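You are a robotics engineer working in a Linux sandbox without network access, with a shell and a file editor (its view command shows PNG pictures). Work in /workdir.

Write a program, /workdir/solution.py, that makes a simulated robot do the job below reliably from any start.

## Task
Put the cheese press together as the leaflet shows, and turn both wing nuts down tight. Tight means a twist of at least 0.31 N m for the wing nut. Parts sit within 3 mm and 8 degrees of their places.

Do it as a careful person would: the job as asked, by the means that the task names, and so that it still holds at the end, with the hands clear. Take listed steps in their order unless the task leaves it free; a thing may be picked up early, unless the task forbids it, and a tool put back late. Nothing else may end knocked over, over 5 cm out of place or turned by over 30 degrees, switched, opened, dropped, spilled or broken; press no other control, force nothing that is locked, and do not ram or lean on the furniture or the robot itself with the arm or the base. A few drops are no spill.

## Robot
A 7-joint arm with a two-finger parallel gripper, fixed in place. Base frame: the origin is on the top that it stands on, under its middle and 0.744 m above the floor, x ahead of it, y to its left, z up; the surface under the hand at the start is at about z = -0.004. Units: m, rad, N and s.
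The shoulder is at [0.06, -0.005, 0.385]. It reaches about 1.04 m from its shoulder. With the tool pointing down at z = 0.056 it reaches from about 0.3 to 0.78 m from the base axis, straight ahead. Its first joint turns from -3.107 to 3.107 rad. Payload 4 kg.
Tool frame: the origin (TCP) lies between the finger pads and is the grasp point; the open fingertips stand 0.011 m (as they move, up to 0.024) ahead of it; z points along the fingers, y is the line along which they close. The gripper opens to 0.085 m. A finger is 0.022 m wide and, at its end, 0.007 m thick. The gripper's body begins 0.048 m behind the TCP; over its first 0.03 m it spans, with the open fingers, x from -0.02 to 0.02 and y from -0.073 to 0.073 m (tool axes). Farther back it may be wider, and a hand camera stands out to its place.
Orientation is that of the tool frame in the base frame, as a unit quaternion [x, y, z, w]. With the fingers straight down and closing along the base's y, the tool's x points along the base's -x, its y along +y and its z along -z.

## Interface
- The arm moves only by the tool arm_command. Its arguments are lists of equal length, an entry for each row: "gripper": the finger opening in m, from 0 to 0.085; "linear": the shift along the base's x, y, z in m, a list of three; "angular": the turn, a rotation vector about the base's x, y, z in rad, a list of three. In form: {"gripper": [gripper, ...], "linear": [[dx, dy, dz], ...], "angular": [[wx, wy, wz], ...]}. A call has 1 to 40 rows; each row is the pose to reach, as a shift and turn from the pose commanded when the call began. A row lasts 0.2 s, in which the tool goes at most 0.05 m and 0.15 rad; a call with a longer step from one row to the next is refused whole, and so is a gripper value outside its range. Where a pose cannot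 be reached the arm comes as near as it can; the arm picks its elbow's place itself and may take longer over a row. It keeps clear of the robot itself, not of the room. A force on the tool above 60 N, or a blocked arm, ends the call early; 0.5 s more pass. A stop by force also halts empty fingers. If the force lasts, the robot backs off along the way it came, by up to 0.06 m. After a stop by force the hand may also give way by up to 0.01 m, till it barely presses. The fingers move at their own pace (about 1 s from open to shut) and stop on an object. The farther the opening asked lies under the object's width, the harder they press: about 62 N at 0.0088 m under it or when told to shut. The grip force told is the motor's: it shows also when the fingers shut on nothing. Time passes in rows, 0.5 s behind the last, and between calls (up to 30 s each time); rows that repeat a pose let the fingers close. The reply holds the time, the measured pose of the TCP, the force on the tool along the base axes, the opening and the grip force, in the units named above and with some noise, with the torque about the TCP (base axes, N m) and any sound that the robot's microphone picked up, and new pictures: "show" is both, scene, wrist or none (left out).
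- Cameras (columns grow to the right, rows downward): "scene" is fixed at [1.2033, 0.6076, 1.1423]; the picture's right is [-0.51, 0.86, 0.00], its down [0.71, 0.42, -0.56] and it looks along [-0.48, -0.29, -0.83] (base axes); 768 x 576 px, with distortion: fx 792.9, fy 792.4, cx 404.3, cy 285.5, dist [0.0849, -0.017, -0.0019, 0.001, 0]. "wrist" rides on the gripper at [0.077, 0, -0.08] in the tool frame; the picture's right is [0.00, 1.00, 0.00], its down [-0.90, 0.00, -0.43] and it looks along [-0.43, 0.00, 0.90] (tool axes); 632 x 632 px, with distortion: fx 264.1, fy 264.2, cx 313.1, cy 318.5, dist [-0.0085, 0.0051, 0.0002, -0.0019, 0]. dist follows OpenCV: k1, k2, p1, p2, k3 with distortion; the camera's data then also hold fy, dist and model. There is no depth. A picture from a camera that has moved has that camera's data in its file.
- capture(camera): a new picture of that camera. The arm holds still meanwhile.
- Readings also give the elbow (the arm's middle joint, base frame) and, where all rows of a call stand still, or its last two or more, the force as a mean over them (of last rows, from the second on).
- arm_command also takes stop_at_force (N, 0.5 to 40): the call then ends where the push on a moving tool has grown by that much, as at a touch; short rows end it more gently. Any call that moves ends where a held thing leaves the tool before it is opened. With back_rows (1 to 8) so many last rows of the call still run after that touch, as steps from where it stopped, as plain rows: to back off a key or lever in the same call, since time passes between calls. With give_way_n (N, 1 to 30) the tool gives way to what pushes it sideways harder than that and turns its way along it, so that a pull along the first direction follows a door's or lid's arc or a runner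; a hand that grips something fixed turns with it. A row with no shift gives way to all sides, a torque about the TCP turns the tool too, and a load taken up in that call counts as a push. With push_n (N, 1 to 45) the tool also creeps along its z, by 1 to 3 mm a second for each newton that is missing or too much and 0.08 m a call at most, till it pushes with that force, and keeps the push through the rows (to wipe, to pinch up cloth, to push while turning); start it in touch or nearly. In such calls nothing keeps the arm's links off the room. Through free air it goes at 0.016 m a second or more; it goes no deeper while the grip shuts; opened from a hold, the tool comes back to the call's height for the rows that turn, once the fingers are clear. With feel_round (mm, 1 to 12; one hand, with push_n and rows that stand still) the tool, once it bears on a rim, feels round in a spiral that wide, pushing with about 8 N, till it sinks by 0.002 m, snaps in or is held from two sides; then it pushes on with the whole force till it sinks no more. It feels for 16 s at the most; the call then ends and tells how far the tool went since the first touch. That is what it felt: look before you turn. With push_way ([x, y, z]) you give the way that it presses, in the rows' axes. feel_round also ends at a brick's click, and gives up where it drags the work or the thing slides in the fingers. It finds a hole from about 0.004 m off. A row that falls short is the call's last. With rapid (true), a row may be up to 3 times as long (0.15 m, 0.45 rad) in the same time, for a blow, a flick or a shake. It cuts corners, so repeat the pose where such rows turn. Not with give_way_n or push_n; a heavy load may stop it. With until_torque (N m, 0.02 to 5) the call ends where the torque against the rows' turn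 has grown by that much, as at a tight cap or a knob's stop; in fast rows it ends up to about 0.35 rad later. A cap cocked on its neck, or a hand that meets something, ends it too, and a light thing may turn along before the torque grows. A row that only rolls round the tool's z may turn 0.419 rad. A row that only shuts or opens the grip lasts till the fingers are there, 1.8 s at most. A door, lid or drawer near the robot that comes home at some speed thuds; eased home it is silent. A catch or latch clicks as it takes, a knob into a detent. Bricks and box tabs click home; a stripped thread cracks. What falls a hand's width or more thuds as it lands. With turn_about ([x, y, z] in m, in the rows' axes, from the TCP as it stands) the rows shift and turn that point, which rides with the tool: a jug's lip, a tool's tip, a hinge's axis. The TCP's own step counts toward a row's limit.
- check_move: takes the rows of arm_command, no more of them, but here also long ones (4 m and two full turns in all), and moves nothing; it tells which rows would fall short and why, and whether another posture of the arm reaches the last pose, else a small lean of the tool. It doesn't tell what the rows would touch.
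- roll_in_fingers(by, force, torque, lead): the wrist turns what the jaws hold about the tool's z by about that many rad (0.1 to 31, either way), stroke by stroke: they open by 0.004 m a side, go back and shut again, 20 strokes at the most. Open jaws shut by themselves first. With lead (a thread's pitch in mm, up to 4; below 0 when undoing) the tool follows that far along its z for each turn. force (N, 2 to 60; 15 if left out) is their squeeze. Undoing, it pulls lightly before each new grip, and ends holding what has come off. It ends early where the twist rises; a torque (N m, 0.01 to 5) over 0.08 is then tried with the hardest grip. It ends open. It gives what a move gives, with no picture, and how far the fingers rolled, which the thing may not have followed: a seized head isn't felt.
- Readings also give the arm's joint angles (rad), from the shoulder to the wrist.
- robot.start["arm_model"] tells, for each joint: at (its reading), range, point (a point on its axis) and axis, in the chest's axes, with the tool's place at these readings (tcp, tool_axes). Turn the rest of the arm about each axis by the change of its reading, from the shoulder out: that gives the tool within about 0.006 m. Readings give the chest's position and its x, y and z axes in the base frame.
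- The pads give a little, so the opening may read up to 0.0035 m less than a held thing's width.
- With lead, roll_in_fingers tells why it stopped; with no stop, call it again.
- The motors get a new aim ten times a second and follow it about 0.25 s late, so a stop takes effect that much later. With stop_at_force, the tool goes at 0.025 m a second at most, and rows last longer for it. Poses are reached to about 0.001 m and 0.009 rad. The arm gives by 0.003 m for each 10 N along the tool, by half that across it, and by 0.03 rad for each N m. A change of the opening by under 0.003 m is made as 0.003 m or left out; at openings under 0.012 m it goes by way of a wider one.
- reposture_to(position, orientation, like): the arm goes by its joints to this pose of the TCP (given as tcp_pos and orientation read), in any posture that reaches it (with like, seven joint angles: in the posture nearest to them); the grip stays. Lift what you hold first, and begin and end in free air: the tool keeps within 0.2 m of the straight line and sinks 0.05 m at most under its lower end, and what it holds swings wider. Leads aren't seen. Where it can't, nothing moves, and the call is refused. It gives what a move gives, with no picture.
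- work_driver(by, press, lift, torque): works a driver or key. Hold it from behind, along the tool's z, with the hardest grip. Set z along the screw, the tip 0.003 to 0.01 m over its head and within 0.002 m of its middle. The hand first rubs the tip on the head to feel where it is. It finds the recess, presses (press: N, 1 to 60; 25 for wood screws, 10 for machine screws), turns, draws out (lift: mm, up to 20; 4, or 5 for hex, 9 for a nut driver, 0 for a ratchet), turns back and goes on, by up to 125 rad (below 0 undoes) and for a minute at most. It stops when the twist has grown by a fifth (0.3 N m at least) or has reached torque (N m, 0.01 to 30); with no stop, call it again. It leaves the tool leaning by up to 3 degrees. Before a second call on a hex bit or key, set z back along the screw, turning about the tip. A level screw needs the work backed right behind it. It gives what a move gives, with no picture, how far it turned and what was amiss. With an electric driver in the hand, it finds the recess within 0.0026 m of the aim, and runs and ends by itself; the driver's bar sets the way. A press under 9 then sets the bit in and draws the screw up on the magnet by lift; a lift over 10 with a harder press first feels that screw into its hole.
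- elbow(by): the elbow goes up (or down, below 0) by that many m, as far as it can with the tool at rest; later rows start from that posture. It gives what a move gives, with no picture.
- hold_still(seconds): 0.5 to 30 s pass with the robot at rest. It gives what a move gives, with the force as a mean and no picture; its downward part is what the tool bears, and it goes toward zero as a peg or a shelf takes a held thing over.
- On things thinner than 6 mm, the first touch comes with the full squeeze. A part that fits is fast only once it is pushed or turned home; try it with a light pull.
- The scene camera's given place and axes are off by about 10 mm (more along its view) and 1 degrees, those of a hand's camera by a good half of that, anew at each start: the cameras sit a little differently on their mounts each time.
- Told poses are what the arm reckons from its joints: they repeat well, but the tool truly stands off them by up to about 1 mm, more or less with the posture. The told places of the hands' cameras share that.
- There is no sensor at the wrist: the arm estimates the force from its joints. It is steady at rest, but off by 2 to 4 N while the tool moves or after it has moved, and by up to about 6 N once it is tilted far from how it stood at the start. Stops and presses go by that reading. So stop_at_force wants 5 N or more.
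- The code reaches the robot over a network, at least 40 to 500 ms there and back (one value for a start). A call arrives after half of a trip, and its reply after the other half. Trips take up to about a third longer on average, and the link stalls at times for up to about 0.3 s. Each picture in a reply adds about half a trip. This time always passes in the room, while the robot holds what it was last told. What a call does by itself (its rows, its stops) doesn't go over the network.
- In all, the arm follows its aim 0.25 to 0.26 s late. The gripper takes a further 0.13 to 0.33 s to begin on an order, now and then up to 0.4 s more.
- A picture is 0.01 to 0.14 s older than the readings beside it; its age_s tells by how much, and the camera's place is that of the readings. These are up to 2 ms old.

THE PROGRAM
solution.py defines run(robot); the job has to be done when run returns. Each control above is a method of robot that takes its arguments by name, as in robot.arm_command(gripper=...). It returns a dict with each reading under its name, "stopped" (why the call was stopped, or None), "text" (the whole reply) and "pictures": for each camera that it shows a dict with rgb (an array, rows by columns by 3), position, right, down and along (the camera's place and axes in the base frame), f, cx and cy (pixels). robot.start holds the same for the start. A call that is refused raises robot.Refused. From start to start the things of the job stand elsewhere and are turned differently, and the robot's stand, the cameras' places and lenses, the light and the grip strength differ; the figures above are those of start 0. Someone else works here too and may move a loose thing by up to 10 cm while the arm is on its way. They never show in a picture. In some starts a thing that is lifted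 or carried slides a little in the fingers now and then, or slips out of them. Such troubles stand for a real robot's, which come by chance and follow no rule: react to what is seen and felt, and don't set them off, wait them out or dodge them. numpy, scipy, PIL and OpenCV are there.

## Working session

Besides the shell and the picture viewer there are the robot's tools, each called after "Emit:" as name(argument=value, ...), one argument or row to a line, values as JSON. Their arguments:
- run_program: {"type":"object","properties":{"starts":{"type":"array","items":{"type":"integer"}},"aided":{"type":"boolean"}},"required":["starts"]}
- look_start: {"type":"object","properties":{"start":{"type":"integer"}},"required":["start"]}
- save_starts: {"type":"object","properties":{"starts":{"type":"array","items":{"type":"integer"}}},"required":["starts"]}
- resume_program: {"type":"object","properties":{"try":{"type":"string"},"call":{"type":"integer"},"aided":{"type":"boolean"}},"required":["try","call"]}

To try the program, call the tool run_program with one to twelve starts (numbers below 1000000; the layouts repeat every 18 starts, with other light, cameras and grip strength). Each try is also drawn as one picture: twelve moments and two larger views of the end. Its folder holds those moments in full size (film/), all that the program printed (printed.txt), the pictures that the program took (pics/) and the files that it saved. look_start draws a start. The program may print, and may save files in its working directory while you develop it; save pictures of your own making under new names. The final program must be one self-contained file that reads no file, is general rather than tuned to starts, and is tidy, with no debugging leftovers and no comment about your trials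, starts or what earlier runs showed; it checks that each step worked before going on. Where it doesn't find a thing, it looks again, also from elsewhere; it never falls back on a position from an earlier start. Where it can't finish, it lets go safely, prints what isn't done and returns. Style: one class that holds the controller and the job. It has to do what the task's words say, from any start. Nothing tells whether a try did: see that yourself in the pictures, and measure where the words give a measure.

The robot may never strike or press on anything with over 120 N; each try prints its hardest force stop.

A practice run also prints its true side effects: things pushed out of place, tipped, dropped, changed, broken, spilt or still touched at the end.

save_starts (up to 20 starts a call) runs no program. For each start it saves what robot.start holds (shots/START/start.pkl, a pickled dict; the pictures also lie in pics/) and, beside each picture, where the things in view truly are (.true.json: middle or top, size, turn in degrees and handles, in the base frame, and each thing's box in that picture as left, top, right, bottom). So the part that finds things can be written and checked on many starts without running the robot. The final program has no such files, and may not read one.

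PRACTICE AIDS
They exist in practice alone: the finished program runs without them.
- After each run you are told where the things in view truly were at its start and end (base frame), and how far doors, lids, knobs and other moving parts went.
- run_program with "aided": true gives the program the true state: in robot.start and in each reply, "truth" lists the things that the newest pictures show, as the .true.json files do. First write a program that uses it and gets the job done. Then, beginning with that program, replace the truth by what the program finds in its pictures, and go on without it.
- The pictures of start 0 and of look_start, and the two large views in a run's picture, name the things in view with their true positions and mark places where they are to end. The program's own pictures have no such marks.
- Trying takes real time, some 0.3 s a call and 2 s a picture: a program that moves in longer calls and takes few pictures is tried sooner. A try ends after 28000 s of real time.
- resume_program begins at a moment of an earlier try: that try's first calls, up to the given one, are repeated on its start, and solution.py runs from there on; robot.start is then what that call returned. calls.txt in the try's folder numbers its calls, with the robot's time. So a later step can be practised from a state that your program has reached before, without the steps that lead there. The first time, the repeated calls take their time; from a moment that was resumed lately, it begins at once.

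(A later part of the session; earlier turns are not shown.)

```bash
cd /workdir && cat src/30_vision.py src/40_space.py
```

```text
# ---------------------------------------------------------------------------------------------
# Pictures from the hand camera
# ---------------------------------------------------------------------------------------------

def fingertip(opening):
    """How far the fingertips stand ahead of the TCP; they swing on a parallelogram."""
    return np.sqrt(0.0568 ** 2 - (opening / 2 - 0.00544) ** 2) - 0.0325


def told_pose(picture):
    axes = np.array([picture['right'], picture['down'], picture['along']], float).T
    return np.array(picture['position'], float), Rotation.from_matrix(axes).as_matrix()


def make_view(picture, tool, opening, mount):
    """An undistorted picture with its camera; tool is the TCP's (position, axes)."""
    matrix = np.array([[picture['f'], 0, picture['cx']],
                       [0, picture.get('fy', picture['f']), picture['cy']], [0, 0, 1.0]])
    rgb = picture['rgb']
    maps = cv2.initUndistortRectifyMap(matrix, np.array(picture.get('dist', [0.0] * 5), float), None,
                                       matrix, rgb.shape[1::-1], cv2.CV_32FC1)
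    rgb = cv2.remap(rgb, *maps, cv2.INTER_CUBIC, borderMode=cv2.BORDER_REPLICATE)
    view = Record(rgb=rgb, K=matrix, told=told_pose(picture), tool=tool, opening=opening)
    remount(view, mount)
    return view


def mounted(told, mount):
    """The camera's pose: the told one, corrected by a shift and a turn in its own axes."""
    return told[0] + told[1] @ mount[:3], told[1] @ rot(mount[3:])


def remount(view, mount):
    view.p, view.R = mounted(view.told, mount)
    view.free = beside_gripper(view)
    view.cache = {}


def beside_gripper(view):
    """Mask of the pixels that the gripper doesn't cover."""
    p, axes = view.tool
    half, tip = view.opening / 2, fingertip(view.opening)
    pad = [(0.0115, half - 0.0007, tip + 0.0007), (0.0115, half + 0.009, tip + 0.0007),
           (0.0115, half - 0.0007, tip - 0.04), (0.0115, half + 0.016, tip - 0.04)]
    links = [(0.02, half + 0.002, tip - 0.037), (0.02, half + 0.03, tip - 0.037),
             (0.02, 0.076, tip - 0.075), (0.02, 0.004, -0.06), (0.02, 0.076, -0.09)]
    body = [(0.032, 0.04, -0.047), (0.032, -0.04, -0.047), (0.04, 0.04, -0.1), (0.04, -0.04, -0.1)]
    mask = np.zeros(view.rgb.shape[:2], np.uint8)
    mask[3:-3, 3:-3] = 1
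    for corners, side in itertools.product((pad, links, body), (1, -1)):
        points = np.vstack([np.array(corners) * [front, side, 1] for front in (1, -1)])
        hull = cv2.convexHull(project(view, p + points @ axes.T).round().astype(np.int32))
        cv2.fillConvexPoly(mask, hull, 0)
    return cv2.erode(mask, np.ones((3, 3), np.uint8))


def project(view, points):
    c = (points - view.p) @ view.R
    return c[..., :2] / np.maximum(c[..., 2:], 0.005) * view.K.diagonal()[:2] + view.K[:2, 2]


def sample(image, uv):
    """Bilinear samples at a 2-d array of pixel positions."""
    uv = uv.astype(np.float32)
    return cv2.remap(image, uv[..., 0], uv[..., 1], cv2.INTER_LINEAR)


def tones(view, channel):
    """The picture in which edges are sought: its colours, or just how red it is."""
    if channel not in view.cache:
        image = np.sqrt(view.rgb.astype(np.float32) * 255)
        if channel == 'red':
            r, g, _ = cv2.split(cv2.GaussianBlur(view.rgb.astype(np.float32), (0, 0), 0.7))
            image = np.clip((r - g) / (r + g + 20), 0.14, 0.36)[..., None] * 500
            image = cv2.morphologyEx(image, cv2.MORPH_CLOSE, cv2.getStructuringElement(cv2.MORPH_ELLIPSE, (5, 5)))
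        view.cache[channel] = cv2.GaussianBlur(image, (0, 0), 0.7)
    return view.cache[channel]


def gradient_tensor(image):
    gx, gy = (np.atleast_3d(cv2.Scharr(image, -1, *order, scale=1 / 32)) for order in ((1, 0), (0, 1)))
    return cv2.merge([np.einsum('ijk,ijk->ij', a, b) for a, b in ((gx, gx), (gx, gy), (gy, gy))])


def level_warp(view, image, corner, step, size, z, flags=cv2.INTER_LINEAR):
    """The picture laid on the level plane z: columns run along x, rows along y."""
    plane = np.column_stack([X * step, Y * step, at_height(corner, z) - view.p])
    return cv2.warpPerspective(image, view.K @ view.R.T @ plane, (size, size),
                               flags=flags | cv2.WARP_INVERSE_MAP)


# ---------------------------------------------------------------------------------------------
# Where the hand camera truly sits, from the same marks seen in several pictures
# ---------------------------------------------------------------------------------------------

def landmarks(view):
    """Rays (camera axes) and descriptors of the marks in a picture, found as seen from above."""
    size, step = 800, view.p[2] / view.K[0, 0]
    corner = view.p + flat(view.R[:, 2]) * 0.2 * view.p[2] - step * size / 2
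    grey = level_warp(view, cv2.cvtColor(view.rgb, cv2.COLOR_RGB2GRAY), corner, step, size, 0, cv2.INTER_CUBIC)
    mask = level_warp(view, cv2.erode(view.free, np.ones((15, 15), np.uint8)), corner, step, size, 0)
    sift = cv2.SIFT_create(1500, contrastThreshold=0.015, enable_precise_upscale=True)
    keys, descriptors = sift.detectAndCompute(grey, mask)
    spots = np.array([(*key.pt, 0) for key in keys]).reshape(-1, 3) * step + flat(corner)
    return unit((spots - view.p) @ view.R), descriptors


def matched_rays(views):
    marks = [landmarks(view) for view in views]
    pairs = []
    for (a, (rays_a, marks_a)), (b, (rays_b, marks_b)) in itertools.combinations(zip(views, marks), 2):
        if norm(a.p - b.p) > 0.03 and min(len(rays_a), len(rays_b)) > 10:
            best = [m for m, second in cv2.BFMatcher().knnMatch(marks_a, marks_b, k=2)
                    if m.distance < 0.75 * second.distance]
            if best:
                pairs.append((a, b, rays_a[[m.queryIdx for m in best]], rays_b[[m.trainIdx for m in best]]))
    return pairs


def ray_misses(mount, pairs):
    """By how many pixels the two rays to each mark pass each other."""
    misses = []
    for a, b, rays_a, rays_b in pairs:
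        (pa, axes_a), (pb, axes_b) = mounted(a.told, mount), mounted(b.told, mount)
        da, db = rays_a @ axes_a.T, rays_b @ axes_b.T
        na, nb = np.cross(pb - pa, da), np.cross(pb - pa, db)
        misses.append(a.K[0, 0] * np.sum(na * db, 1) / np.hypot(norm(na), norm(nb)))
    return np.concatenate(misses)


def solve_mount(pairs):
    mount = np.zeros(6)
    for tolerance in (5, 1.5, 0.4):
        mount = least_squares(ray_misses, mount, args=(pairs,), loss='cauchy', f_scale=tolerance,
                              x_scale=0.01).x
    return mount


def triangulated(pairs):
    points = []
    for a, b, rays_a, rays_b in pairs:
        da, db = rays_a @ a.R.T, rays_b @ b.R.T
        across = np.cross(da, db)
        sine = np.maximum(norm(across), 1e-6)
        depth = np.sum(np.cross(b.p - a.p, db) * across, 1) / sine ** 2
        good = (sine > 0.15) & (np.abs(across @ (b.p - a.p)) / sine < 0.002) & (depth > 0.05)
        points.append((a.p + da * depth[:, None])[good])
    return np.vstack(points)


# ---------------------------------------------------------------------------------------------
# Finding a shape in pictures and fitting its pose
# ---------------------------------------------------------------------------------------------

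def make_part(name, p, axes, scale):
    return Record(name=name, p=np.array(p, float), R=np.array(axes, float), scale=scale, score=0.0)


def channel_of(name):
    return 'red' if name == 'spring' else 'colour'


def visible_edges(part, eye, edges=None):
    """Points and tangents (base frame) of the part's edges that face a camera at eye."""
    edges = KINDS[part.name].edges if edges is None else edges
    size = part.scale * MM
    sight = (eye - part.p) @ part.R / size - edges[:, :3]
    radius = edges[:, 12:]
    span = np.maximum(norm(sight[:, :2])[:, None], 1e-6)
    toward, sine = sight * [1, 1, 0] / span, np.clip(radius / span, -1, 1)
    points = edges[:, :3] + radius * (toward * sine + np.cross(Z, toward) * np.sqrt(1 - sine ** 2))
    facing = np.maximum(np.sum(edges[:, 6:9] * sight, 1), np.sum(edges[:, 9:12] * sight, 1)) > 0
    shown = np.where(radius[:, 0] == 0, facing, np.abs(sine[:, 0]) < 0.7)
    return part.p + points[shown] @ part.R.T * size, edges[shown, 3:6] @ part.R.T


def edge_offsets(view, part, reach, edges=None):
    """For each visible edge sample: its point, its normal in the picture, and the offset and
    strength (0 to 1) of the likeliest picture edge within reach pixels along that normal."""
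    channel = channel_of(part.name)
    if (channel, 'tensor') not in view.cache:
        view.cache[channel, 'tensor'] = gradient_tensor(tones(view, channel))
    points, tangents = visible_edges(part, view.p, edges)
    uv = project(view, points)
    shown = sample(view.free, uv[None])[0] > 0 if len(uv) else np.zeros(0, bool)
    if not shown.any():
        return None
    points, uv = points[shown], uv[shown]
    tx, ty = unit(project(view, points + 1e-4 * tangents[shown]) - uv).T[:, :, None]
    normal = np.column_stack([-ty, tx])
    steps = np.arange(-reach - 0.5, reach + 0.75, 0.5)
    xx, xy, yy = np.moveaxis(sample(view.cache[channel, 'tensor'], uv[:, None] + normal[:, None] * steps[:, None]), 2, 0)
    slope = np.sqrt(np.maximum((xx - yy) * (ty * ty - tx * tx) - 4 * xy * tx * ty, 0))
    before, here, after = slope[:, :-2], slope[:, 1:-1], slope[:, 2:]
    strength = here / (here + 5) * (here >= before) * (here > after)
    rows = np.arange(len(uv))
    best = np.argmax(strength * np.exp(-(steps[1:-1] / reach) ** 2), 1)
    curve = np.minimum((before + after - 2 * here)[rows, best], -1e-6)
    offset = steps[1:-1][best] + np.clip(0.25 * (before - after)[rows, best] / curve, -0.25, 0.25)
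    return points, normal, offset, strength[rows, best]


def fit(part, views, freedom, reaches=(4, 3, 2, 2, 1.5, 1.5), edges=None):
    """A copy of the part, moved onto the edges in the pictures.  Each row of freedom is a
    motion that it may make: shift (3), turn about its origin (3) and change of scale (1)."""
    part = Record(**vars(part))
    freedom = np.array(freedom, float).reshape(-1, 7)
    for reach in reaches:
        slopes, misses = [], []
        for view in views:
            found = edge_offsets(view, part, reach, edges)
            if found is None:
                continue
            points, normal, offset, strength = found
            uv, arm = project(view, points), points - part.p
            pull = np.column_stack([np.sum((project(view, points + 1e-5 * axis) - uv) * normal, 1) * 1e5
                                    for axis in (X, Y, Z)])
            weight = strength / np.sqrt(1 + (2.5 * offset / reach) ** 2)
            slopes.append(np.column_stack([pull, np.cross(arm, pull), np.sum(pull * arm, 1)]) * weight[:, None])
            misses.append(offset * weight)
        if not slopes:
            break
        slope = np.vstack(slopes) @ freedom.T
        damping = np.diag(freedom ** 2 @ ([1 / 0.003 ** 2] * 3 + [1 / 0.1 ** 2] * 3 + [1 / 0.02 ** 2]))
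        move = np.linalg.solve(slope.T @ slope + damping, slope.T @ np.concatenate(misses)) @ freedom
        part.p, part.R, part.scale = part.p + move[:3], rot(move[3:6]) @ part.R, part.scale * (1 + move[6])
    part.score = support(part, views, edges)
    return part


def support(part, views, edges=None):
    """How well the pictures bear out the part's edges, from 0 to 1."""
    found = [f for f in (edge_offsets(view, part, 1.5, edges) for view in views) if f is not None]
    if sum(len(f[2]) for f in found) < 12:
        return 0.0
    return float(np.mean(np.concatenate([f[3] * np.exp(-(f[2] / 1.2) ** 2) for f in found])))


SHIFT_X, SHIFT_Y, SHIFT_Z, TURN_X, TURN_Y, TURN_Z, GROW = np.eye(7)
ON_TABLE = [SHIFT_X, SHIFT_Y, TURN_Z]


def make_map(views, centre, half, step):
    return Record(views=views, corner=flat(centre) - [half, half, 0], step=step,
                  size=int(2 * half / step) + 1, levels={})


def edge_level(chart, z, channel):
    """Level edges at height z on which the pictures agree: the double-angle direction, by strength."""
    if (z, channel) not in chart.levels:
        total, seen = 0, 0
        for view in chart.views:
            blur = 0.45 * chart.step * view.K[0, 0] / max(view.p[2] - z, 0.05)
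            image = cv2.GaussianBlur(tones(view, channel), (0, 0), blur)
            where = (chart.corner, chart.step, chart.size, z)
            xx, xy, yy = cv2.split(gradient_tensor(level_warp(view, image, *where)))
            shown = cv2.erode(level_warp(view, view.free, *where, cv2.INTER_NEAREST), np.ones((3, 3), np.uint8))
            cells = np.arange(chart.size, dtype=np.float32) * chart.step
            away = (cells + chart.corner[0] - view.p[0]) ** 2 + ((cells + chart.corner[1] - view.p[1]) ** 2)[:, None]
            weight = (shown / (1 + away / (view.p[2] - z) ** 2) ** 2).astype(np.float32)
            total = total + np.array([yy - xx, -2 * xy]) * (weight / (xx + yy + 30))
            seen = seen + weight
        chart.levels[z, channel] = total / (seen + 0.15)
    return chart.levels[z, channel]


def candidates(chart, model, turns, count):
    """The places and turns (about z) at which the model, kept at its height, fits the chart best."""
    points, tangents = visible_edges(model, model.p + Z * 5 + X * 0.001)
    keep = (np.abs(tangents[:, 2]) < 0.7) & (points[:, 2] - model.p[2] < 0.1)
    every = max(1, keep.sum() // 70)
    points, tangents = points[keep][::every], tangents[keep][::every]
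    heights = [round(z / 0.004) * 0.004 for z in points[:, 2]]
    rim = int(norm(points[:, :2] - model.p[:2]).max() / chart.step) + 2
    levels = {z: np.pad(edge_level(chart, z, channel_of(model.name)), ((0, 0), (rim, rim), (rim, rim)))
              for z in set(heights)}
    n = chart.size
    best, best_turn = np.full((n, n), -np.inf, np.float32), np.zeros((n, n))
    for turn in turns:
        cells = np.round((points - model.p) @ rot(Z * turn).T / chart.step).astype(int) + rim
        angles = 2 * (np.arctan2(tangents[:, 1], tangents[:, 0]) + turn)
        score = np.zeros((n, n), np.float32)
        for (i, j, _), z, angle in zip(cells, heights, angles):
            for layer, share in zip(levels[z], (np.cos(angle), np.sin(angle))):
                cv2.scaleAdd(layer[j:j + n, i:i + n], share, score, score)
        best_turn[score > best] = turn
        np.maximum(best, score, out=best)
    apart = 2 * int(0.008 / chart.step) + 1
    rows, columns = np.nonzero((best == cv2.dilate(best, np.ones((apart, apart), np.uint8))) & (best > 0))
    order = np.argsort(-best[rows, columns])[:count]
    return [make_part(model.name, at_height(chart.corner + np.array([i, j, 0]) * chart.step, model.p[2]),
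                      rot(Z * best_turn[j, i]) @ model.R, model.scale)
            for j, i in zip(rows[order], columns[order])]


# ---------------------------------------------------------------------------------------------
# Room and reach
# ---------------------------------------------------------------------------------------------

SHOULDER = np.array([0.06, 0.0, 0.385])
UPPER_ARM, FOREARM, HAND = 0.421, 0.314, 0.309
REACH = (0.252, 0.726)          # the wrist's distance from the shoulder
ROLL_RANGE = 2.7                # the hand's roll either way from "camera facing outward"


def solid(p, axes, half=(0.0, 0.0), radius=0.0, z=(0.0, 0.0), wall=None):
    """An upright prism in its own axes: a rectangle grown by radius, or just a wall along its rim."""
    return Record(p=p, R=axes, half=np.array(half), radius=radius, z=z, wall=wall)


def solids_of(part):
    spec, k = KINDS[part.name], part.scale * MM

    def post(radius, low, high, x=0.0, wall=None):
        return solid(part.p + part.R[:, 0] * x * k, part.R, radius=radius * k, z=(low * k, high * k), wall=wall)

    def block(length, width, low, high):
        return solid(part.p, part.R, (length * k / 2, width * k / 2), z=(low * k, high * k))

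    if part.name == 'stand':
        return [block(PLATE[0], PLATE[1], 0, PLATE[2])] + [post(ROD_RADIUS, 0, ROD_TOP, x) for x in (-ROD_SPAN, ROD_SPAN)]
    if part.name in ('pan', 'mould'):
        return [post(spec.radius - 1.15, 0, spec.height, wall=1.15 * k)]
    if part.name == 'follower':
        return [post(spec.radius, 0, 8), post(14.2, 0, spec.height)]
    if part.name == 'pusher':
        return [post(spec.radius, 0, 75.3), post(7.7, 0, spec.height)]
    if part.name == 'nut':
        return [post(spec.radius, 0, 12), block(spec.length, 3.4, 5, spec.height)]
    if spec.length:
        return [block(spec.length, 2 * spec.radius, 0, spec.height)]
    return [post(spec.radius, 0, spec.height)]


def distance(body, points):
    """Signed distance of points from a solid."""
    local = (points - body.p) @ body.R
    over = np.abs(local[..., :2]) - body.half
    side = norm(np.maximum(over, 0)) + np.minimum(over.max(-1), 0) - body.radius
    if body.wall:
        side = np.abs(side) - body.wall
    end = np.maximum(body.z[0] - local[..., 2], local[..., 2] - body.z[1])
    return np.hypot(np.maximum(side, 0), np.maximum(end, 0)) + np.minimum(np.maximum(side, end), 0)


def hand_spheres(opening):
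    """Spheres (x, y, z, radius; tool axes) that fill the fingers, the gripper, its camera and the wrist."""
    half, tip = opening / 2, fingertip(opening)
    finger = [(x, half + r, tip - back, r) for back, r in ((0.0035, 0.0035), (0.01, 0.0038), (0.018, 0.0048),
                                                           (0.027, 0.006), (0.037, 0.007))
              for x in (r - 0.011, 0, 0.011 - r)]
    link = np.linspace((half + 0.016, tip - 0.049, 0.009), (0.052 + 0.11 * opening, -0.07, 0.013), 5)
    finger += [(x, *row) for row in link for x in (-0.007, 0.007)]
    body = [(0, y, -0.068, 0.02) for y in (-0.03, 0, 0.03)] + [(0, 0, -0.1, 0.04), (0, 0, -0.125, 0.042)]
    body += [(0, 0, z, 0.046) for z in np.linspace(-0.15, -HAND, 6)]
    body += [(0.05, 0, -0.115, 0.022)] + [(0.08, y, -0.094, 0.023) for y in (-0.01, 0.01)]
    return np.vstack([finger, np.array(finger) * [1, -1, 1, 1], body])


def wrist_of(p, axes):
    return p - HAND * axes[..., 2]


def elbow_of(wrist):
    """The elbow's highest place for a place of the wrist."""
    span = np.clip(norm(wrist - SHOULDER), *REACH)[..., None]
    toward = unit(wrist - SHOULDER)
    along = (UPPER_ARM ** 2 - FOREARM ** 2 + span ** 2) / (2 * span)
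    return SHOULDER + toward * along + unit(Z - toward * toward[..., 2:]) * np.sqrt(UPPER_ARM ** 2 - along ** 2)


def roll_of(p, axes):
    """About what the last joint reads at this pose."""
    upright = aligning(axes[:, 2], -Z) @ axes
    return wrap(bearing(upright[:, 0]) - bearing(wrist_of(p, axes) - SHOULDER))


def reachable(p, axes):
    return REACH[0] <= norm(wrist_of(p, axes) - SHOULDER) <= REACH[1] and abs(roll_of(p, axes)) <= ROLL_RANGE


def within_reach(p, axes):
    """The place nearest to p, at the same height, that the tool reaches with these axes."""
    offset = wrist_of(p, axes) - SHOULDER
    low, high = (np.sqrt(max(r ** 2 - offset[2] ** 2, 0.04)) for r in REACH)
    return p + unit(flat(offset)) * (np.clip(norm(offset[:2]), low, high) - norm(offset[:2]))


def line_between(start, end, step=0.04, turn=0.12):
    """Poses from start to end along a straight line, by the shortest turn."""
    shift, vector = end[0] - start[0], rotvec(end[1] @ start[1].T)
    n = max(1, int(np.ceil(max(norm(shift) / step, norm(vector) / turn))))
    return [(start[0] + shift * f, rot(vector * f) @ start[1]) for f in np.arange(1, n + 1) / n]


def swing_between(start, end, roll_now, step=0.035, turn=0.11):
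    """Poses from start to end round the robot's base, rolling the way that the last joint allows."""
    a, b = start[0] - flat(SHOULDER), end[0] - flat(SHOULDER)
    sweep = wrap(bearing(b) - bearing(a))
    quaternion = Rotation.from_matrix(end[1] @ start[1].T).as_quat()
    yaw = wrap(2 * np.arctan2(quaternion[2], quaternion[3]))
    yaw += 2 * np.pi * round((roll_of(*end) - roll_now - yaw + sweep) / (2 * np.pi))
    lean = rotvec(end[1] @ start[1].T @ rot(-Z * yaw))
    length = norm(b - a) + abs(sweep) ** 2 * 0.2
    n = max(1, int(np.ceil(max(length / step, (abs(yaw) + norm(lean)) / turn))))
    poses = []
    for f in np.arange(1, n + 1) / n:
        out = norm(a[:2]) + f * (norm(b[:2]) - norm(a[:2]))
        p = flat(SHOULDER) + heading(bearing(a) + f * sweep) * out + Z * (a[2] + f * (b[2] - a[2]))
        axes = rot(lean * f) @ rot(Z * yaw * f) @ start[1]
        poses.append((within_reach(p, axes), axes))
    return poses


def leaflet_solid(points, table):
    """The standing leaflet and the space behind it, from the marks found on its sloping face."""
    points = points[(points[:, 2] > table + 0.02) & (points[:, 2] < table + 0.32) & (norm(points[:, :2]) < 1.2)]
    if len(points) < 40:
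        return None
    random, best = np.random.default_rng(0), np.zeros(len(points), bool)
    for a, b, c in points[random.integers(len(points), size=(600, 3))]:
        normal = unit(np.cross(b - a, c - a))
        on_it = np.abs((points - a) @ normal) < 0.004
        if 0.15 < abs(normal[2]) < 0.85 and on_it.sum() > best.sum():
            best = on_it
    if best.sum() < 30:
        return None
    face = points[best]
    middle = np.median(face, 0)
    face = face[norm(face - middle) < 0.3]
    normal = np.linalg.svd(face - face.mean(0), full_matrices=False)[2][2]
    normal = normal * np.sign(normal[2])
    along = unit(np.cross(Z, normal))
    axes = np.column_stack([along, np.cross(normal, along), normal])
    left, right = np.percentile((face - middle) @ along, (1, 99))
    low, high = ((z - middle[2]) / axes[2, 1] for z in (table - 0.02, table + 0.275))
    centre = middle + axes @ [(left + right) / 2, (low + high) / 2, np.mean((face - middle) @ normal)]
    return solid(centre, axes, (max((right - left) / 2 + 0.03, 0.22), (high - low) / 2), z=(-0.15, 0.002))
```

```bash
cd /workdir && cat dev.py lib.py kin.py mont.py exp1.py exp2.py solution.py
```

```text
import glob,pickle,time,sys
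for _f in ('10_geom','20_shapes','30_vision'): exec(compile(open(f'/workdir/src/{_f}.py').read(),_f,'exec'))
from mont import mont
np.set_printoptions(precision=4,suppress=True,linewidth=170)
NAMES={'cheese press stand':'stand','whey pan':'pan','cheese mould':'mould','follower disc':'follower','pusher block':'pusher','pressure bar':'pressure bar','top bar':'top bar','coil spring':'spring','thrust collar':'collar','wing nut':'nut'}
def view_of(r,mount):
    return make_view(r['pictures']['wrist'],(np.array(r['tcp_pos']),Rotation.from_quat(r['orientation']).as_matrix()),r['width'],mount)
def calib(vs):
    pairs=matched_rays(vs); m=solve_mount(pairs)
    for v in vs: remount(v,m)
    return m,pairs
def overlay(v,part,half=None,k=None,edges=None):
    P,T=visible_edges(part,v.p,edges); uv=project(v,P); ok=sample(v.free,uv[None])[0]>0
    c=(uv.min(0)+uv.max(0))/2; half=half or int(min(316,np.ptp(uv,axis=0).max()*0.6+6)); k=k or 200/half
    M=np.array([[k,0,k*(half-c[0])],[0,k,k*(half-c[1])]])
    im=cv2.warpAffine(v.rgb[:,:,::-1],M,(int(2*half*k),)*2,flags=cv2.INTER_CUBIC)
    for u,o in zip(uv@M[:,:2].T+M[:,2],ok): cv2.circle(im,tuple(np.round(u*8).astype(int)),9,(0,255,0) if o else (255,0,255),-1,cv2.LINE_AA,3)
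    cv2.putText(im,'%s %.2f'%(part.name,part.score),(4,16),0,0.55,(0,255,255),2)
    return im
import numpy as np, cv2, json, pickle, time
from scipy.spatial.transform import Rotation as Rot
from kin import Kin
np.set_printoptions(precision=4,suppress=True,linewidth=160)
CAM=np.array([0.076,0,-0.081])
def Rz(a): return Rot.from_euler('z',a).as_matrix()
def Ry(a): return Rot.from_euler('y',a).as_matrix()
def Rx(a): return Rot.from_euler('x',a).as_matrix()
def wrap(a): return (a+np.pi)%(2*np.pi)-np.pi
def down(yaw):
    """tool down; yaw: direction from TCP to the camera"""
    return Rz(yaw)@np.diag([1.,-1,-1])
class Arm:
    def __init__(s,robot):
        s.r=robot; s.g=0.085; s.K=Kin(robot.start); s.take(robot.start)
    def take(s,r):
        s.last=r; s.p=np.array(r['tcp_pos'],float); s.R=Rot.from_quat(r['orientation']).as_matrix(); s.q=np.array(r['joint angles'])
        if r['stopped']: print('  STOP',r['stopped'])
        for k in r:
            if k.startswith('out of'): print('  SHORT',r[k])
        return r
    def az(s,p): return np.arctan2(p[1],p[0]-0.06)
    def go(s,p=None,R=None,g=None,v=0.04,w=0.13,hold=0,**kw):
        p=s.p if p is None else np.array(p,float); R=s.R if R is None else R; g=s.g if g is None else g
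        for it in range(4):
            d=p-s.p; q=Rot.from_matrix(R@s.R.T).as_quat(); psi=wrap(2*np.arctan2(q[2],q[3]))
            j7=s.q[6]+psi-wrap(s.az(p)-s.az(s.p)); psi+=wrap(j7)-j7
            rest=Rot.from_matrix(R@s.R.T@Rz(-psi)).as_rotvec()
            ww=0.4 if np.linalg.norm(d)<0.002 and np.linalg.norm(rest)<0.005 and False else w
            n=max(1,int(np.ceil(max(np.linalg.norm(d)/v,(abs(psi)+np.linalg.norm(rest))/ww))))
            m=min(n,40-hold); fr=[(i+1)/n for i in range(m)]+[m/n]*hold
            k=dict(kw)
            if m<n: k.pop('show',None)
            ang=[(Rot.from_rotvec(rest*f)*Rot.from_euler('z',psi*f)).as_rotvec().tolist() for f in fr]
            s.g=g
            r=s.take(s.r.arm_command(gripper=[g]*len(fr),linear=[(d*f).tolist() for f in fr],angular=ang,**k))
            if m==n or r['stopped']: return r
    def rel(s,d,v=0.04,g=None,hold=0,**kw):
        d=np.array(d,float); g=s.g if g is None else g; s.g=g
        n=max(1,int(np.ceil(np.linalg.norm(d)/v))); fr=[(i+1)/n for i in range(n)]+[1]*hold
        return s.take(s.r.arm_command(gripper=[g]*len(fr),linear=[(d*f).tolist() for f in fr],angular=[[0,0,0]]*len(fr),**kw))
    def grip(s,g,**kw):
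        return s.rel([0,0,0],g=g,hold=2,**kw)
    def say(s,t=''):
        r=s.last; print(t,'t',r['time'],'p',s.p,'F',r.get('mean force',r['contact_force']),'T',r['torque'],'w',r['width'],r['grip_force'],'q',np.round(s.q,2),[ (k,r[k]) for k in r if k not in STD])
STD=['stopped', 'text', 'time', 'tcp_pos', 'orientation', 'contact_force', 'mean force', 'torque', 'width', 'grip_force', 'joint angles', 'elbow', "joints allow a turn about the tool's z of", 'chest position', 'chest axes', 'truth', 'pictures']
class Rec:
    """wraps robot; keeps every reply that has pictures"""
    def __init__(s,robot):
        s._r=robot; s.start=robot.start; s.Refused=robot.Refused; s.log=[]
    def __getattr__(s,n):
        f=getattr(s._r,n)
        def g(**k):
            r=f(**k)
            if isinstance(r,dict) and r.get('pictures'): s.log.append(r)
            return r
        return g
    def dump(s):
        pickle.dump([s.start]+s.log,open('log.pkl','wb'))
def find(r,name): return [o for o in r['truth'] if o['name']==name]
import numpy as np
from scipy.spatial.transform import Rotation as Rot
class Kin:
    def __init__(s,start):
        m=start['arm_model']; s.q0=np.array(m['at']); s.lim=np.array(m['range'])
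        A=np.array(start['chest axes']).T; c=np.array(start['chest position'])
        s.pt=np.array(m['point'])@A.T+c; s.ax=np.array(m['axis'])@A.T; s.ax/=np.linalg.norm(s.ax,axis=1)[:,None]
        s.tcp=A@np.array(m['tcp'])+c; s.R0=Rot.from_matrix(A@np.array(m['tool_axes']).T).as_matrix()
    def fk(s,q):
        R=np.eye(3); t=np.zeros(3); P=[];W=[]
        for p,a,d in zip(s.pt,s.ax,q-s.q0):
            P.append(R@p+t); W.append(R@a)
            E=Rot.from_rotvec(a*d).as_matrix(); t=t+R@(p-E@p); R=R@E
        return R@s.tcp+t,R@s.R0,np.array(P),np.array(W)
    def ik(s,p,R,q):
        q=np.array(q,float)
        for i in range(100):
            t,Q,P,W=s.fk(q)
            e=np.r_[p-t,0.3*Rot.from_matrix(R@Q.T).as_rotvec(),-0.3*q[2]]
            if np.abs(e).max()<1e-5: break
            J=np.vstack([np.cross(W,t-P).T,0.3*W.T,0.3*np.eye(7)[2]])
            dq=np.linalg.solve(J.T@J+1e-4*np.eye(7),J.T@e); q+=dq*min(1,0.3/np.abs(dq).max())
        return q,np.abs(e).max()
import sys,pickle,cv2,numpy as np
def mont(ims,cols,path,scale=1):
    ims=list(ims)
    h=max(i.shape[0] for i in ims); w=max(i.shape[1] for i in ims)
    ims=[np.pad(i,((0,h-i.shape[0]),(0,w-i.shape[1]),(0,0))) for i in ims]
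    while len(ims)%cols: ims.append(ims[0]*0)
    m=np.vstack([np.hstack(ims[i:i+cols]) for i in range(0,len(ims),cols)])
    if scale!=1: m=cv2.resize(m,None,fx=scale,fy=scale,interpolation=cv2.INTER_CUBIC if scale>1 else cv2.INTER_AREA)
    cv2.imwrite(path,m)
if __name__=='__main__':
    L=pickle.load(open(sys.argv[1]+'/log.pkl','rb'))
    idx=[int(i) for i in sys.argv[2].split(',')]
    ims=[]
    for i in idx:
        im=L[i]['pictures']['wrist']['rgb'][:,:,::-1].copy(); cv2.putText(im,str(i),(5,25),0,0.9,(0,255,255),2); ims.append(im)
    mont(ims,int(sys.argv[3]),'v/a.png',float(sys.argv[4]) if len(sys.argv)>4 else 1)
    print(len(L))
from lib import *
z0=-0.0028
def tip(w): return 0.0105+np.sqrt(0.0568**2-(0.03706-(0.085-w)/2)**2)-0.04303
ST=np.array([0.3970,0.0194]); SY=np.radians(5.7); U=np.array([np.cos(SY),np.sin(SY)])
def dirv(a): return np.array([np.cos(a),np.sin(a)])
def fine(a,p,R,**k):
    a.go(p,R,hold=2)
    for i in range(3):
        if np.linalg.norm((a.p-p)[:2])<0.0004: break
        a.go(p,R,hold=1)
    if k: a.take(a.r.capture(camera='wrist')) if False else a.rel([0,0,0],**k)
def pick(a,xy,ztip,w,yaw,op,sq=0.0088,up=0.14):
    R=down(yaw); z=z0+ztip+tip(w)
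    a.go([*xy,max(up,a.p[2])],R,g=op); fine(a,np.r_[xy,z+0.03],R)
    a.go([*xy,z],R,v=0.005,stop_at_force=10); a.say('down')
    a.grip(max(0,w-sq)); a.say('grip')
    a.go([*xy,up],R,hold=2,show='both'); a.say('lifted')
def put(a,xy,yaw,zh,dz,op,via=0.3,f=8):
    R=down(yaw)
    a.go([a.p[0],a.p[1],max(via,a.p[2])]); a.go([*xy,via],R); fine(a,np.r_[xy,zh],R,show='wrist'); a.say('hover')
    a.rel([0,0,-dz],v=0.004,stop_at_force=f); a.rel([0,0,0],hold=2,show='wrist'); a.say('down')
    a.grip(op); a.say('open'); a.go([a.p[0],a.p[1],via],hold=2,show='both')
    for o in a.last['truth']:
        if np.linalg.norm(np.array(o['centre'][:2])-ST)<0.13: print('    ',o['name'],o['centre'],o['tilt'],o['foot_top_z'])
def stack(a):
    c=np.array([0.55,0.1,0.3]); az=a.az(c)
    q,e=a.K.ik(c,down(az),[az,0.6,0,1.5,0,1.0,0])
    a.take(a.r.reposture_to(position=c.tolist(),orientation=Rot.from_matrix(down(az)).as_quat().tolist(),like=q.tolist()))
    print('collar'); pick(a,[0.5915,0.083],0.005,0.022,0.1,0.04,sq=0.004)
    put(a,[0.55,0.22],0.3,0.04,0.03,0.04,via=0.1)
    print('pan'); al=1.1; pick(a,np.array([0.5915,0.083])+0.0593*dirv(al),0.010,0.003,al-np.pi/2,0.016)
    al=SY+np.radians(120); put(a,ST+0.0593*dirv(al),al-np.pi/2,z0+0.033+0.034+0.008,0.03,0.014)
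    print('mould'); al=2.2; pick(a,np.array([0.602,-0.0452])+0.0462*dirv(al),0.068-0.022,0.003,al-np.pi/2,0.025,up=0.2)
    al=SY+np.radians(120); put(a,ST+0.0462*dirv(al),al-np.pi/2,z0+0.05+0.07+0.004,0.04,0.02,via=0.33)
    print('follower'); pick(a,[0.7229,-0.0246],0.032,0.028,0.0,0.05,up=0.16)
    put(a,ST,SY+1.57,z0+0.105+0.032+0.024,0.09,0.038,via=0.3)
    print('pusher'); pick(a,[0.6998,0.0691],0.05,0.043,0.0,0.065,up=0.2)
    put(a,ST,SY+1.57,z0+0.095+0.05+0.022,0.07,0.056,via=0.33)
from exp1 import *
import dev
from dev import make_part,fit,ON_TABLE,SHIFT_Z,view_of,make_map,candidates,bearing,TURN_X,TURN_Y,TURN_Z,SHIFT_X,SHIFT_Y,rot,Z
M=np.array([-0.3,-3.8,-7.3,0.35,5.7,3.1])/1000; ZV=-0.0016
def see(a,name,xy,R0=None,z=ZV,yaw=None,h=0.13):
    yaw=a.az(np.r_[xy,0]) if yaw is None else yaw
    c=np.array([*xy,h])-0.06*np.r_[dirv(yaw),0]
    a.go([a.p[0],a.p[1],max(a.p[2],0.28 if np.linalg.norm(a.p[:2]-ST)<0.2 else 0)])
    a.go([c[0],c[1],max(a.p[2],h)],down(yaw),g=0.085)
    a.go(c,down(yaw),hold=2,show='wrist'); v=view_of(a.last,M)
    ch=make_map([v],np.r_[xy,0],0.16 if 'bar' in name else 0.04,0.0015)
    C=candidates(ch,make_part(name,[0,0,z],np.eye(3) if R0 is None else R0,1.0),np.arange(0,np.pi*(1 if R0 is None else 2),0.02 if 'bar' in name else 0.1) if dev.KINDS[name].length else [0],3)
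    c=max([fit(c,[v],ON_TABLE) for c in C],key=lambda c:c.score); print('see',name,c.p,np.degrees(bearing(c.R[:,0])),c.score); return c
def upper(a):
    b=see(a,'pressure bar',[0.78,0.108]); y=bearing(b.R[:,0]); n=np.r_[dirv(y-np.pi/2),0]; n*=np.sign(n[0])
    lean=np.radians(22); R=rot(np.cross(n,Z)*lean)@down(y)
    w=0.05; low=-R[:,2]*tip(w)+Z*(w/2+0.007)*np.sin(lean)
    p=np.r_[b.p[:2],z0+0.001]+low
    a.go(p-R[:,2]*0.05,R,g=w); a.go(p,R,v=0.006,stop_at_force=10); a.say('lean down')
    a.grip(0.026); a.say('grip'); a.rel([0,0,0.01],hold=2,show='both'); a.rel(-n*0.11,v=0.03); a.rel([0,0,-0.02],v=0.004,stop_at_force=8); a.say('put'); a.grip(0.055); a.rel([0,0,0.08])
    b=see(a,'pressure bar',b.p[:2]-n[:2]*0.11); y=bearing(b.R[:,0])
    pick(a,b.p[:2],0.002,0.032,y,0.05)
    put(a,ST,SY,z0+0.2004+0.002+0.024+0.012,0.11,0.044,via=0.28,f=10)
    for s,xy in ((1,[0.797,-0.046]),(-1,[0.529,-0.13])):
        c=see(a,'spring',xy); print('spring'); pick(a,c.p[:2],0.018,0.0176,0.05,0.035,sq=0.004)
        put(a,ST+s*U*0.0898,SY+1.57,z0+0.2004+0.018+0.024+0.015,0.09,0.03,via=0.29)
    b=see(a,'top bar',[0.748,-0.129]); y=bearing(b.R[:,0]); y=wrap(2*y)/2
    pick(a,b.p[:2],0.001,0.0246,y,0.045)
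    put(a,ST,SY,z0+0.2004+0.001+0.024+0.012,0.06,0.04,via=0.28,f=10)
    for s,xy in ((1,[0.765,0.063]),(-1,[0.55,0.22])):
        c=see(a,'collar',xy); print('collar'); pick(a,c.p[:2],0.001,0.0226,0.05,0.04,sq=0.004)
        put(a,ST+s*U*0.0898,SY+1.57,z0+0.2004+0.001+0.024+0.02,0.05,0.035,via=0.28)
import sys,os; sys.path.insert(0,'/workdir')
from exp2 import *
def run(robot):
    robot=Rec(robot)
    robot.start.setdefault('arm_model',pickle.load(open('/workdir/shots/10/start.pkl','rb'))['arm_model'])
    a=Arm(robot)
    try: upper(a)
    finally: robot.dump()
```

View /workdir/start0/pics/000_scene.png

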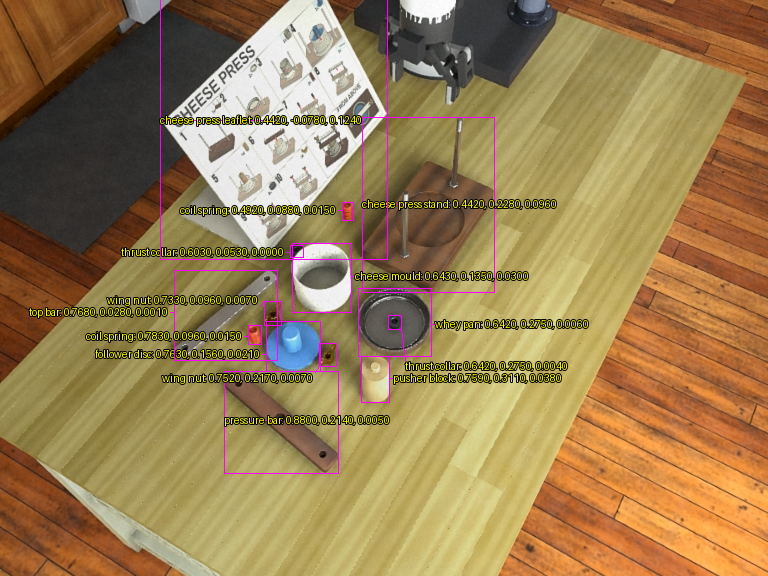

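```bash
cd /workdir && ls runs/007_start10 runs/007_start10/film; cat runs/007_start10/printed.txt | cut -c1-260 | head -70; tail -5 runs/007_start10/calls.txt; cat t1.py; python3 - <<'E'
import json
t=json.load(open('/workdir/shots/10/pics/000_scene.true.json'))
print(json.dumps(t)[:3000])
E
```

```text
runs/007_start10:
calls.txt
film
film.png
log.pkl
pics
printed.txt
solution.py

runs/007_start10/film:
00_0s.png
01_26s.png
02_54s.png
03_75s.png
04_96s.png
05_126s.png
06_168s.png
07_198s.png
08_242s.png
09_275s.png
10_342s.png
11_391s.png
see pressure bar [ 0.8189  0.108  -0.0016] 97.22869000022698 0.7027000090053934
lean down t 170.6 p [0.8114 0.1063 0.0305] F [-1.8, 0.7, 6.0] T [-0.11, 0.04, -0.06] w 0.0504 0.2 q [ 0.02  1.27 -0.28  1.    0.48  0.53  1.27] []
grip t 172.4 p [0.8118 0.1068 0.0334] F [-1.78, 0.65, 6.98] T [-0.01, 0.09, -0.12] w 0.0264 0.4 q [ 0.03  1.27 -0.28  1.    0.48  0.54  1.27] []
  STOP stopped in row 5: the force on the tool changed by as much as was asked; the commanded pose now lies on the row's line, as far along as the tool got
put t 176.9 p [0.7026 0.0928 0.0282] F [-0.4, 1.9, 3.8] T [-0.19, 0.06, -0.04] w 0.0264 0.0 q [ 0.07  1.08 -0.12  1.51  0.52  0.19  1.1 ] [('stopped in row 5', "the force on the tool changed by as much as was asked; the commanded pose now lies on the row's lin
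see pressure bar [ 0.8249  0.1092 -0.0016] 97.23847041920538 0.7750705839724604
  SHORT row 10 (row 10: joint 4 at its end (1 is at the shoulder); short by 0.009 m and 0.07 rad)
  SHORT row 1 (row 1: joint 4 at its end (1 is at the shoulder); short by 0.021 m and 0.07 rad)
  SHORT row 1 (row 1: joint 4 at its end (1 is at the shoulder); short by 0.019 m and 0.07 rad)
  SHORT row 1 (row 1: joint 4 at its end (1 is at the shoulder); short by 0.019 m and 0.07 rad)
  SHORT row 1 (row 1: joint 4 at its end (1 is at the shoulder); short by 0.018 m and 0.052 rad)
  SHORT row 3 (row 3: joint 4 at its end (1 is at the shoulder); short by 0.006 m and 0.017 rad)
down t 194.9 p [0.796  0.106  0.0998] F [1.3, 2.0, 0.5] T [-0.33, 0.2, -0.2] w 0.0504 0.1 q [ 0.14  1.53 -0.12  0.02  0.11  1.56  1.36] [('out of reach, approached as far as the arm can', 'row 3 (row 3: joint 4 at its end (1 is at the shoulder); short by 0.006
grip t 196.9 p [0.7959 0.1062 0.0996] F [-0.03, 0.94, 3.66] T [-0.16, -0.12, -0.16] w 0.0232 0.1 q [ 0.14  1.53 -0.12  0.02  0.11  1.56  1.37] []
  SHORT row 1 (row 1: joint 4 at its end (1 is at the shoulder); short by 0.023 m and 0.087 rad)
lifted t 197.9 p [0.7964 0.1061 0.1022] F [-0.4, 1.8, 1.6] T [-0.23, -0.17, -0.12] w 0.0232 0.0 q [ 0.14  1.52 -0.11  0.04  0.12  1.55  1.37] [('out of reach, approached as far as the arm can', 'row 1 (row 1: joint 4 at its end (1 is at the shoulder); short by
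  SHORT row 2 (row 2: joint 4 at its end (1 is at the shoulder); short by 0.012 m and 0.0 rad)
hover t 209.6 p [0.3976 0.0198 0.2364] F [-0.1, 1.42, 0.33] T [-0.21, -0.15, -0.03] w 0.0232 0.1 q [ 0.26  0.32  0.24  2.12 -0.11  0.71  0.15] []
  STOP stopped in row 26: the force on the tool changed by as much as was asked; the commanded pose now lies on the row's line, as far along as the tool got
down t 216.9 p [0.3972 0.0203 0.1424] F [-0.16, 0.83, 2.11] T [-0.23, -0.16, -0.06] w 0.0232 0.1 q [ 0.19  0.55  0.17  2.21 -0.22  0.39  0.26] []
open t 218.8 p [0.3972 0.0203 0.1424] F [-0.23, 0.86, 1.2] T [-0.21, -0.17, -0.06] w 0.0444 0.1 q [ 0.19  0.55  0.17  2.21 -0.22  0.39  0.26] []
     cheese press stand [0.397, 0.02, 0.098] 0 [-0.003, 0.198]
     whey pan [0.396, 0.019, 0.036] 0 [0.027, 0.046]
     cheese mould [0.397, 0.019, 0.065] 0 [0.03, 0.099]
     follower disc [0.396, 0.02, 0.059] 0 [0.034, 0.085]
     pusher block [0.397, 0.02, 0.085] 0 [0.043, 0.127]
see spring [ 0.7966 -0.0466 -0.0016] -0.00018677140759793735 0.5261619073510013
spring
  SHORT row 2 (row 2: joint 4 at its end (1 is at the shoulder); short by 0.024 m and 0.017 rad)
  SHORT row 1 (row 1: joint 4 at its end (1 is at the shoulder); short by 0.004 m and 0.017 rad)
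  SHORT row 5 (row 5: joint 4 at its end (1 is at the shoulder); short by 0.005 m and 0.017 rad)
down t 237.6 p [ 0.7945 -0.0457  0.0524] F [1.1, 1.1, 3.0] T [-0.16, 0.15, -0.04] w 0.0352 0.1 q [-0.05  1.58  0.91  0.03 -0.91  1.54  0.12] [('out of reach, approached as far as the arm can', 'row 5 (row 5: joint 4 at its end (1 is at the shoulder); short by 
grip t 239.8 p [ 0.7951 -0.0465  0.0524] F [1.11, 2.61, 2.39] T [-0.43, 0.09, 0.0] w 0.0172 21.1 q [-0.05  1.58  0.91  0.03 -0.91  1.54  0.12] []
  SHORT row 3 (row 3: joint 4 at its end (1 is at the shoulder); short by 0.01 m and 0.017 rad)
lifted t 242.2 p [ 0.7934 -0.046   0.1295] F [1.7, 0.6, -0.9] T [0.02, 0.06, -0.14] w 0.0172 21.2 q [-0.04  1.48  1.1   0.03 -1.09  1.65  0.12] [('out of reach, approached as far as the arm can', 'row 3 (row 3: joint 4 at its end (1 is at the shoulder); short 
  SHORT row 2 (row 2: joint 4 at its end (1 is at the shoulder); short by 0.022 m and 0.0 rad)
hover t 254.2 p [0.4853 0.0284 0.2534] F [1.34, 1.51, 1.33] T [-0.3, 0.04, -0.04] w 0.0172 20.7 q [ 0.66  0.56  0.89  1.83 -0.53  0.99  2.12] []
  STOP stopped in row 3: the force on the tool changed by as much as was asked; the commanded pose now lies on the row's line, as far along as the tool got
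down t 256.9 p [0.486  0.0287 0.2511] F [-0.33, 3.53, 1.74] T [-0.51, -0.13, -0.01] w 0.0168 20.5 q [ 0.67  0.58  0.9   1.84 -0.54  0.99  2.13] []
open t 258.6 p [0.486  0.0287 0.2511] F [-0.33, 3.54, 1.88] T [-0.53, -0.13, -0.01] w 0.03 0.0 q [ 0.67  0.58  0.9   1.84 -0.54  0.99  2.13] [('heard', 'thud')]
     cheese press stand [0.397, 0.02, 0.098] 0 [-0.003, 0.198]
     whey pan [0.396, 0.019, 0.036] 0 [0.027, 0.046]
     cheese mould [0.397, 0.019, 0.065] 0 [0.03, 0.099]
     follower disc [0.396, 0.02, 0.059] 0 [0.034, 0.085]
     pusher block [0.397, 0.02, 0.085] 0 [0.043, 0.127]
see spring [ 0.5271 -0.1292 -0.0016] 0.0006690999474722355 0.4602097842352161
spring
down t 272.0 p [ 0.5274 -0.1296  0.0401] F [-0.7, 2.2, 2.7] T [-0.19, -0.24, -0.01] w 0.0352 0.0 q [ 0.28  1.17  0.94  1.74 -1.2   0.93  1.25] []
grip t 273.6 p [ 0.5273 -0.1294  0.04  ] F [-0.58, 2.26, 2.84] T [-0.18, -0.22, 0.01] w 0.0172 22.1 q [ 0.28  1.17  0.94  1.74 -1.2   0.93  1.25] []
lifted t 275.3 p [ 0.5265 -0.1293  0.1399] F [-0.42, 1.81, 1.46] T [-0.37, -0.24, -0.12] w 0.0172 22.0 q [ 0.34  1.01  1.09  1.74 -1.02  1.08  1.16] []
hover t 283.7 p [0.3074 0.0104 0.2552] F [1.0, 1.86, 0.95] T [-0.19, 0.17, -0.06] w 0.0172 22.1 q [ 1.09  0.18  1.21  2.35 -0.25  0.74  1.97] []
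down t 290.2 p [0.3071 0.0103 0.1649] F [0.37, 1.66, 2.18] T [-0.21, 0.05, 0.01] w 0.0172 22.0 q [ 0.6   0.45  0.74  2.48 -0.76  0.43  2.47] []
open t 292.0 p [0.3071 0.0103 0.1647] F [0.44, 0.82, 2.49] T [-0.1, 0.06, -0.09] w 0.0304 0.0 q [ 0.61  0.45  0.74  2.48 -0.76  0.43  2.46] []
     cheese press stand [0.397, 0.02, 0.098] 0 [-0.003, 0.198]
     whey pan [0.396, 0.019, 0.036] 0 [0.027, 0.046]
     cheese mould [0.397, 0.019, 0.065] 0 [0.03, 0.099]
     follower disc [0.396, 0.02, 0.059] 0 [0.034, 0.085]
     pusher block [0.397, 0.02, 0.085] 0 [0.043, 0.127]
     coil spring [0.307, 0.012, 0.054] 0 [0.035, 0.073]
see top bar [ 0.7477 -0.1291 -0.0016] 1.9722188283676736 0.8775144553230388
down t 305.9 p [ 0.7476 -0.1291  0.0229] F [0.6, 1.9, 3.0] T [-0.27, 0.14, -0.02] w 0.0452 0.0 q [ 0.05  1.49  1.04  0.64 -1.09  1.33  0.55] []
grip t 308.4 p [ 0.7484 -0.1293  0.023 ] F [0.5, 1.64, 1.36] T [-0.38, 0.1, -0.1] w 0.0244 72.7 q [ 0.06  1.49  1.04  0.65 -1.09  1.32  0.55] []
lifted t 310.0 p [ 0.7472 -0.1291  0.14  ] F [0.08, 1.95, 0.73] T [-0.39, -0.23, -0.21] w 0.0244 72.8 q [ 0.06  1.33  1.07  0.63 -1.03  1.49  0.52] []
hover t 320.2 p [0.3973 0.0191 0.2348] F [1.12, 2.6, -0.75] T [-0.35, 0.16, -0.18] w 0.0244 72.4 q [ 0.99  0.7   1.43  2.14 -0.82  1.06  0.98] []
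  STOP stopped in row 5: the force on the tool changed by as much as was asked; the commanded pose now lies on the row's line, as far along as the tool got
down t 323.1 p [0.3969 0.0182 0.222 ] F [-1.67, 1.82, -2.26] T [-0.4, -0.31, -0.19] w 0.0244 73.0 q [ 0.97  0.72  1.39  2.16 -0.85  1.03  1.  ] []
open t 324.9 p [0.3976 0.0188 0.222 ] F [-2.0, 2.41, -0.98] T [-0.44, -0.32, -0.14] w 0.0404 0.1 q [ 0.96  0.72  1.39  2.16 -0.86  1.03  1.  ] []
     cheese press stand [0.397, 0.02, 0.098] 0 [-0.003, 0.198]
     whey pan [0.396, 0.019, 0.036] 0 [0.027, 0.046]
     cheese mould [0.397, 0.02, 0.065] 0 [0.03, 0.099]
209 382.5 s arm_command
210 385.8 s arm_command
211 387.0 s arm_command
212 388.7 s arm_command
213 390.4 s arm_command
from dev import *
L=pickle.load(open('runs/005_start10/log.pkl','rb'))
t=time.time(); vs=[view_of(r,np.zeros(6)) for r in L]; print(time.time()-t)
m,pairs=calib(vs[1:11]); print(m*1000,time.time()-t)
for v in vs: remount(v,m)
pts=triangulated(pairs); h,e=np.histogram(pts[:,2],np.arange(-.03,.03,.002)); print(h)
z0=-0.0016
ch=make_map(vs[1:11],[0.6,0.05,0],0.36,0.002); ims=[]
for name in KINDS:
    t=time.time()
    turns=[0] if not KINDS[name].length else np.arange(0,np.pi,0.02 if name!='nut' else 0.15)
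    C=candidates(ch,make_part(name,[0,0,z0],np.eye(3),1.0),turns,4)
    t1=time.time()-t
    C=[fit(c,vs[1:11],ON_TABLE) for c in C]
    print(name,'%.1f %.1f'%(t1,time.time()-t),[(np.round(c.p[:2]*1000,1).tolist(),round(np.degrees(bearing(c.R[:,0])),1),round(c.score,2)) for c in C])
    c=max(C,key=lambda c:c.score)
    near=sorted(vs[11:],key=lambda v:norm((v.p-c.p)[:2]))[:5]
    c=fit(c,near,ON_TABLE+[SHIFT_Z,GROW]); print('     close',c.p*1000,c.scale,c.score)
    ims.append(overlay(near[3],c))
im=vs[20].rgb[:,:,::-1]*(0.5+0.5*vs[20].free[...,None]); ims.append(cv2.resize((im*1.0).astype(np.uint8),(400,400)))
mont(ims,4,'v/a.png')
{"time_s": 0.0, "things": [{"name": "cheese press stand", "centre": [0.397, 0.02, 0.098], "size": [0.237, 0.142, 0.201], "yaw": -175.0, "tilt": 0, "foot_top_z": [-0.003, 0.198], "box": [384, 115, 510, 298]}, {"name": "whey pan", "centre": [0.591, 0.083, 0.007], "size": [0.121, 0.121, 0.019], "yaw": -175.0, "tilt": 0, "foot_top_z": [-0.003, 0.016], "box": [387, 295, 463, 366]}, {"name": "cheese mould", "centre": [0.602, -0.045, 0.031], "size": [0.095, 0.095, 0.068], "yaw": 4.0, "tilt": 0, "foot_top_z": [-0.003, 0.066], "box": [322, 257, 384, 328]}, {"name": "follower disc", "centre": [0.722, -0.025, 0.022], "size": [0.087, 0.087, 0.05], "yaw": -175.0, "tilt": 0, "foot_top_z": [-0.003, 0.048], "box": [294, 339, 351, 390]}, {"name": "pusher block", "centre": [0.7, 0.069, 0.04], "size": [0.044, 0.044, 0.084], "yaw": -94.0, "tilt": 0, "foot_top_z": [-0.003, 0.082], "box": [363, 344, 396, 394]}, {"name": "pressure bar", "centre": [0.818, 0.108, 0.006], "size": [0.218, 0.032, 0.017], "yaw": -83.0, "tilt": 0, "foot_top_z": [-0.003, 0.014], "box": [285, 417, 436, 502]}, {"name": "top bar", "centre": [0.748, -0.129, 0.002], "size": [0.21, 0.025, 0.009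], "yaw": 2.0, "tilt": 0, "foot_top_z": [-0.003, 0.007], "box": [210, 295, 303, 405]}, {"name": "coil spring", "centre": [0.529, -0.13, 0.016], "size": [0.018, 0.017, 0.038], "yaw": -27.0, "tilt": 0, "foot_top_z": [-0.003, 0.035], "box": [331, 238, 343, 259]}, {"name": "thrust collar", "centre": [0.765, 0.063, 0.002], "size": [0.023, 0.022, 0.009], "yaw": 66.0, "tilt": 0, "foot_top_z": [-0.003, 0.006], "box": [346, 404, 363, 421]}, {"name": "coil spring", "centre": [0.797, -0.046, 0.016], "size": [0.018, 0.017, 0.038], "yaw": -109.0, "tilt": 0, "foot_top_z": [-0.003, 0.035], "box": [272, 381, 288, 401]}, {"name": "thrust collar", "centre": [0.591, 0.083, 0.005], "size": [0.023, 0.022, 0.009], "yaw": 95.0, "tilt": 0, "foot_top_z": [0.001, 0.01], "box": [418, 323, 432, 338]}, {"name": "wing nut", "centre": [0.698, -0.087, 0.009], "size": [0.044, 0.019, 0.023], "yaw": 5.0, "tilt": 0, "foot_top_z": [-0.003, 0.02], "box": [290, 319, 307, 344]}, {"name": "wing nut", "centre": [0.71, 0.146, 0.004], "size": [0.044, 0.019, 0.023], "yaw": 120.0, "tilt": 119, "foot_top_z": [-0.009, 0.018], "box": [407, 400, 436, 417]}, {"name": "cheese press leaflet", "centre": [0.407, -0.28, 0.126], "size": [0.408, 0.187, 0.258], "yaw": -174.0, "tilt": 0, "foot_top_z": [-0.003, 0.255], "box": [178, 4, 398, 274]}]}
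```

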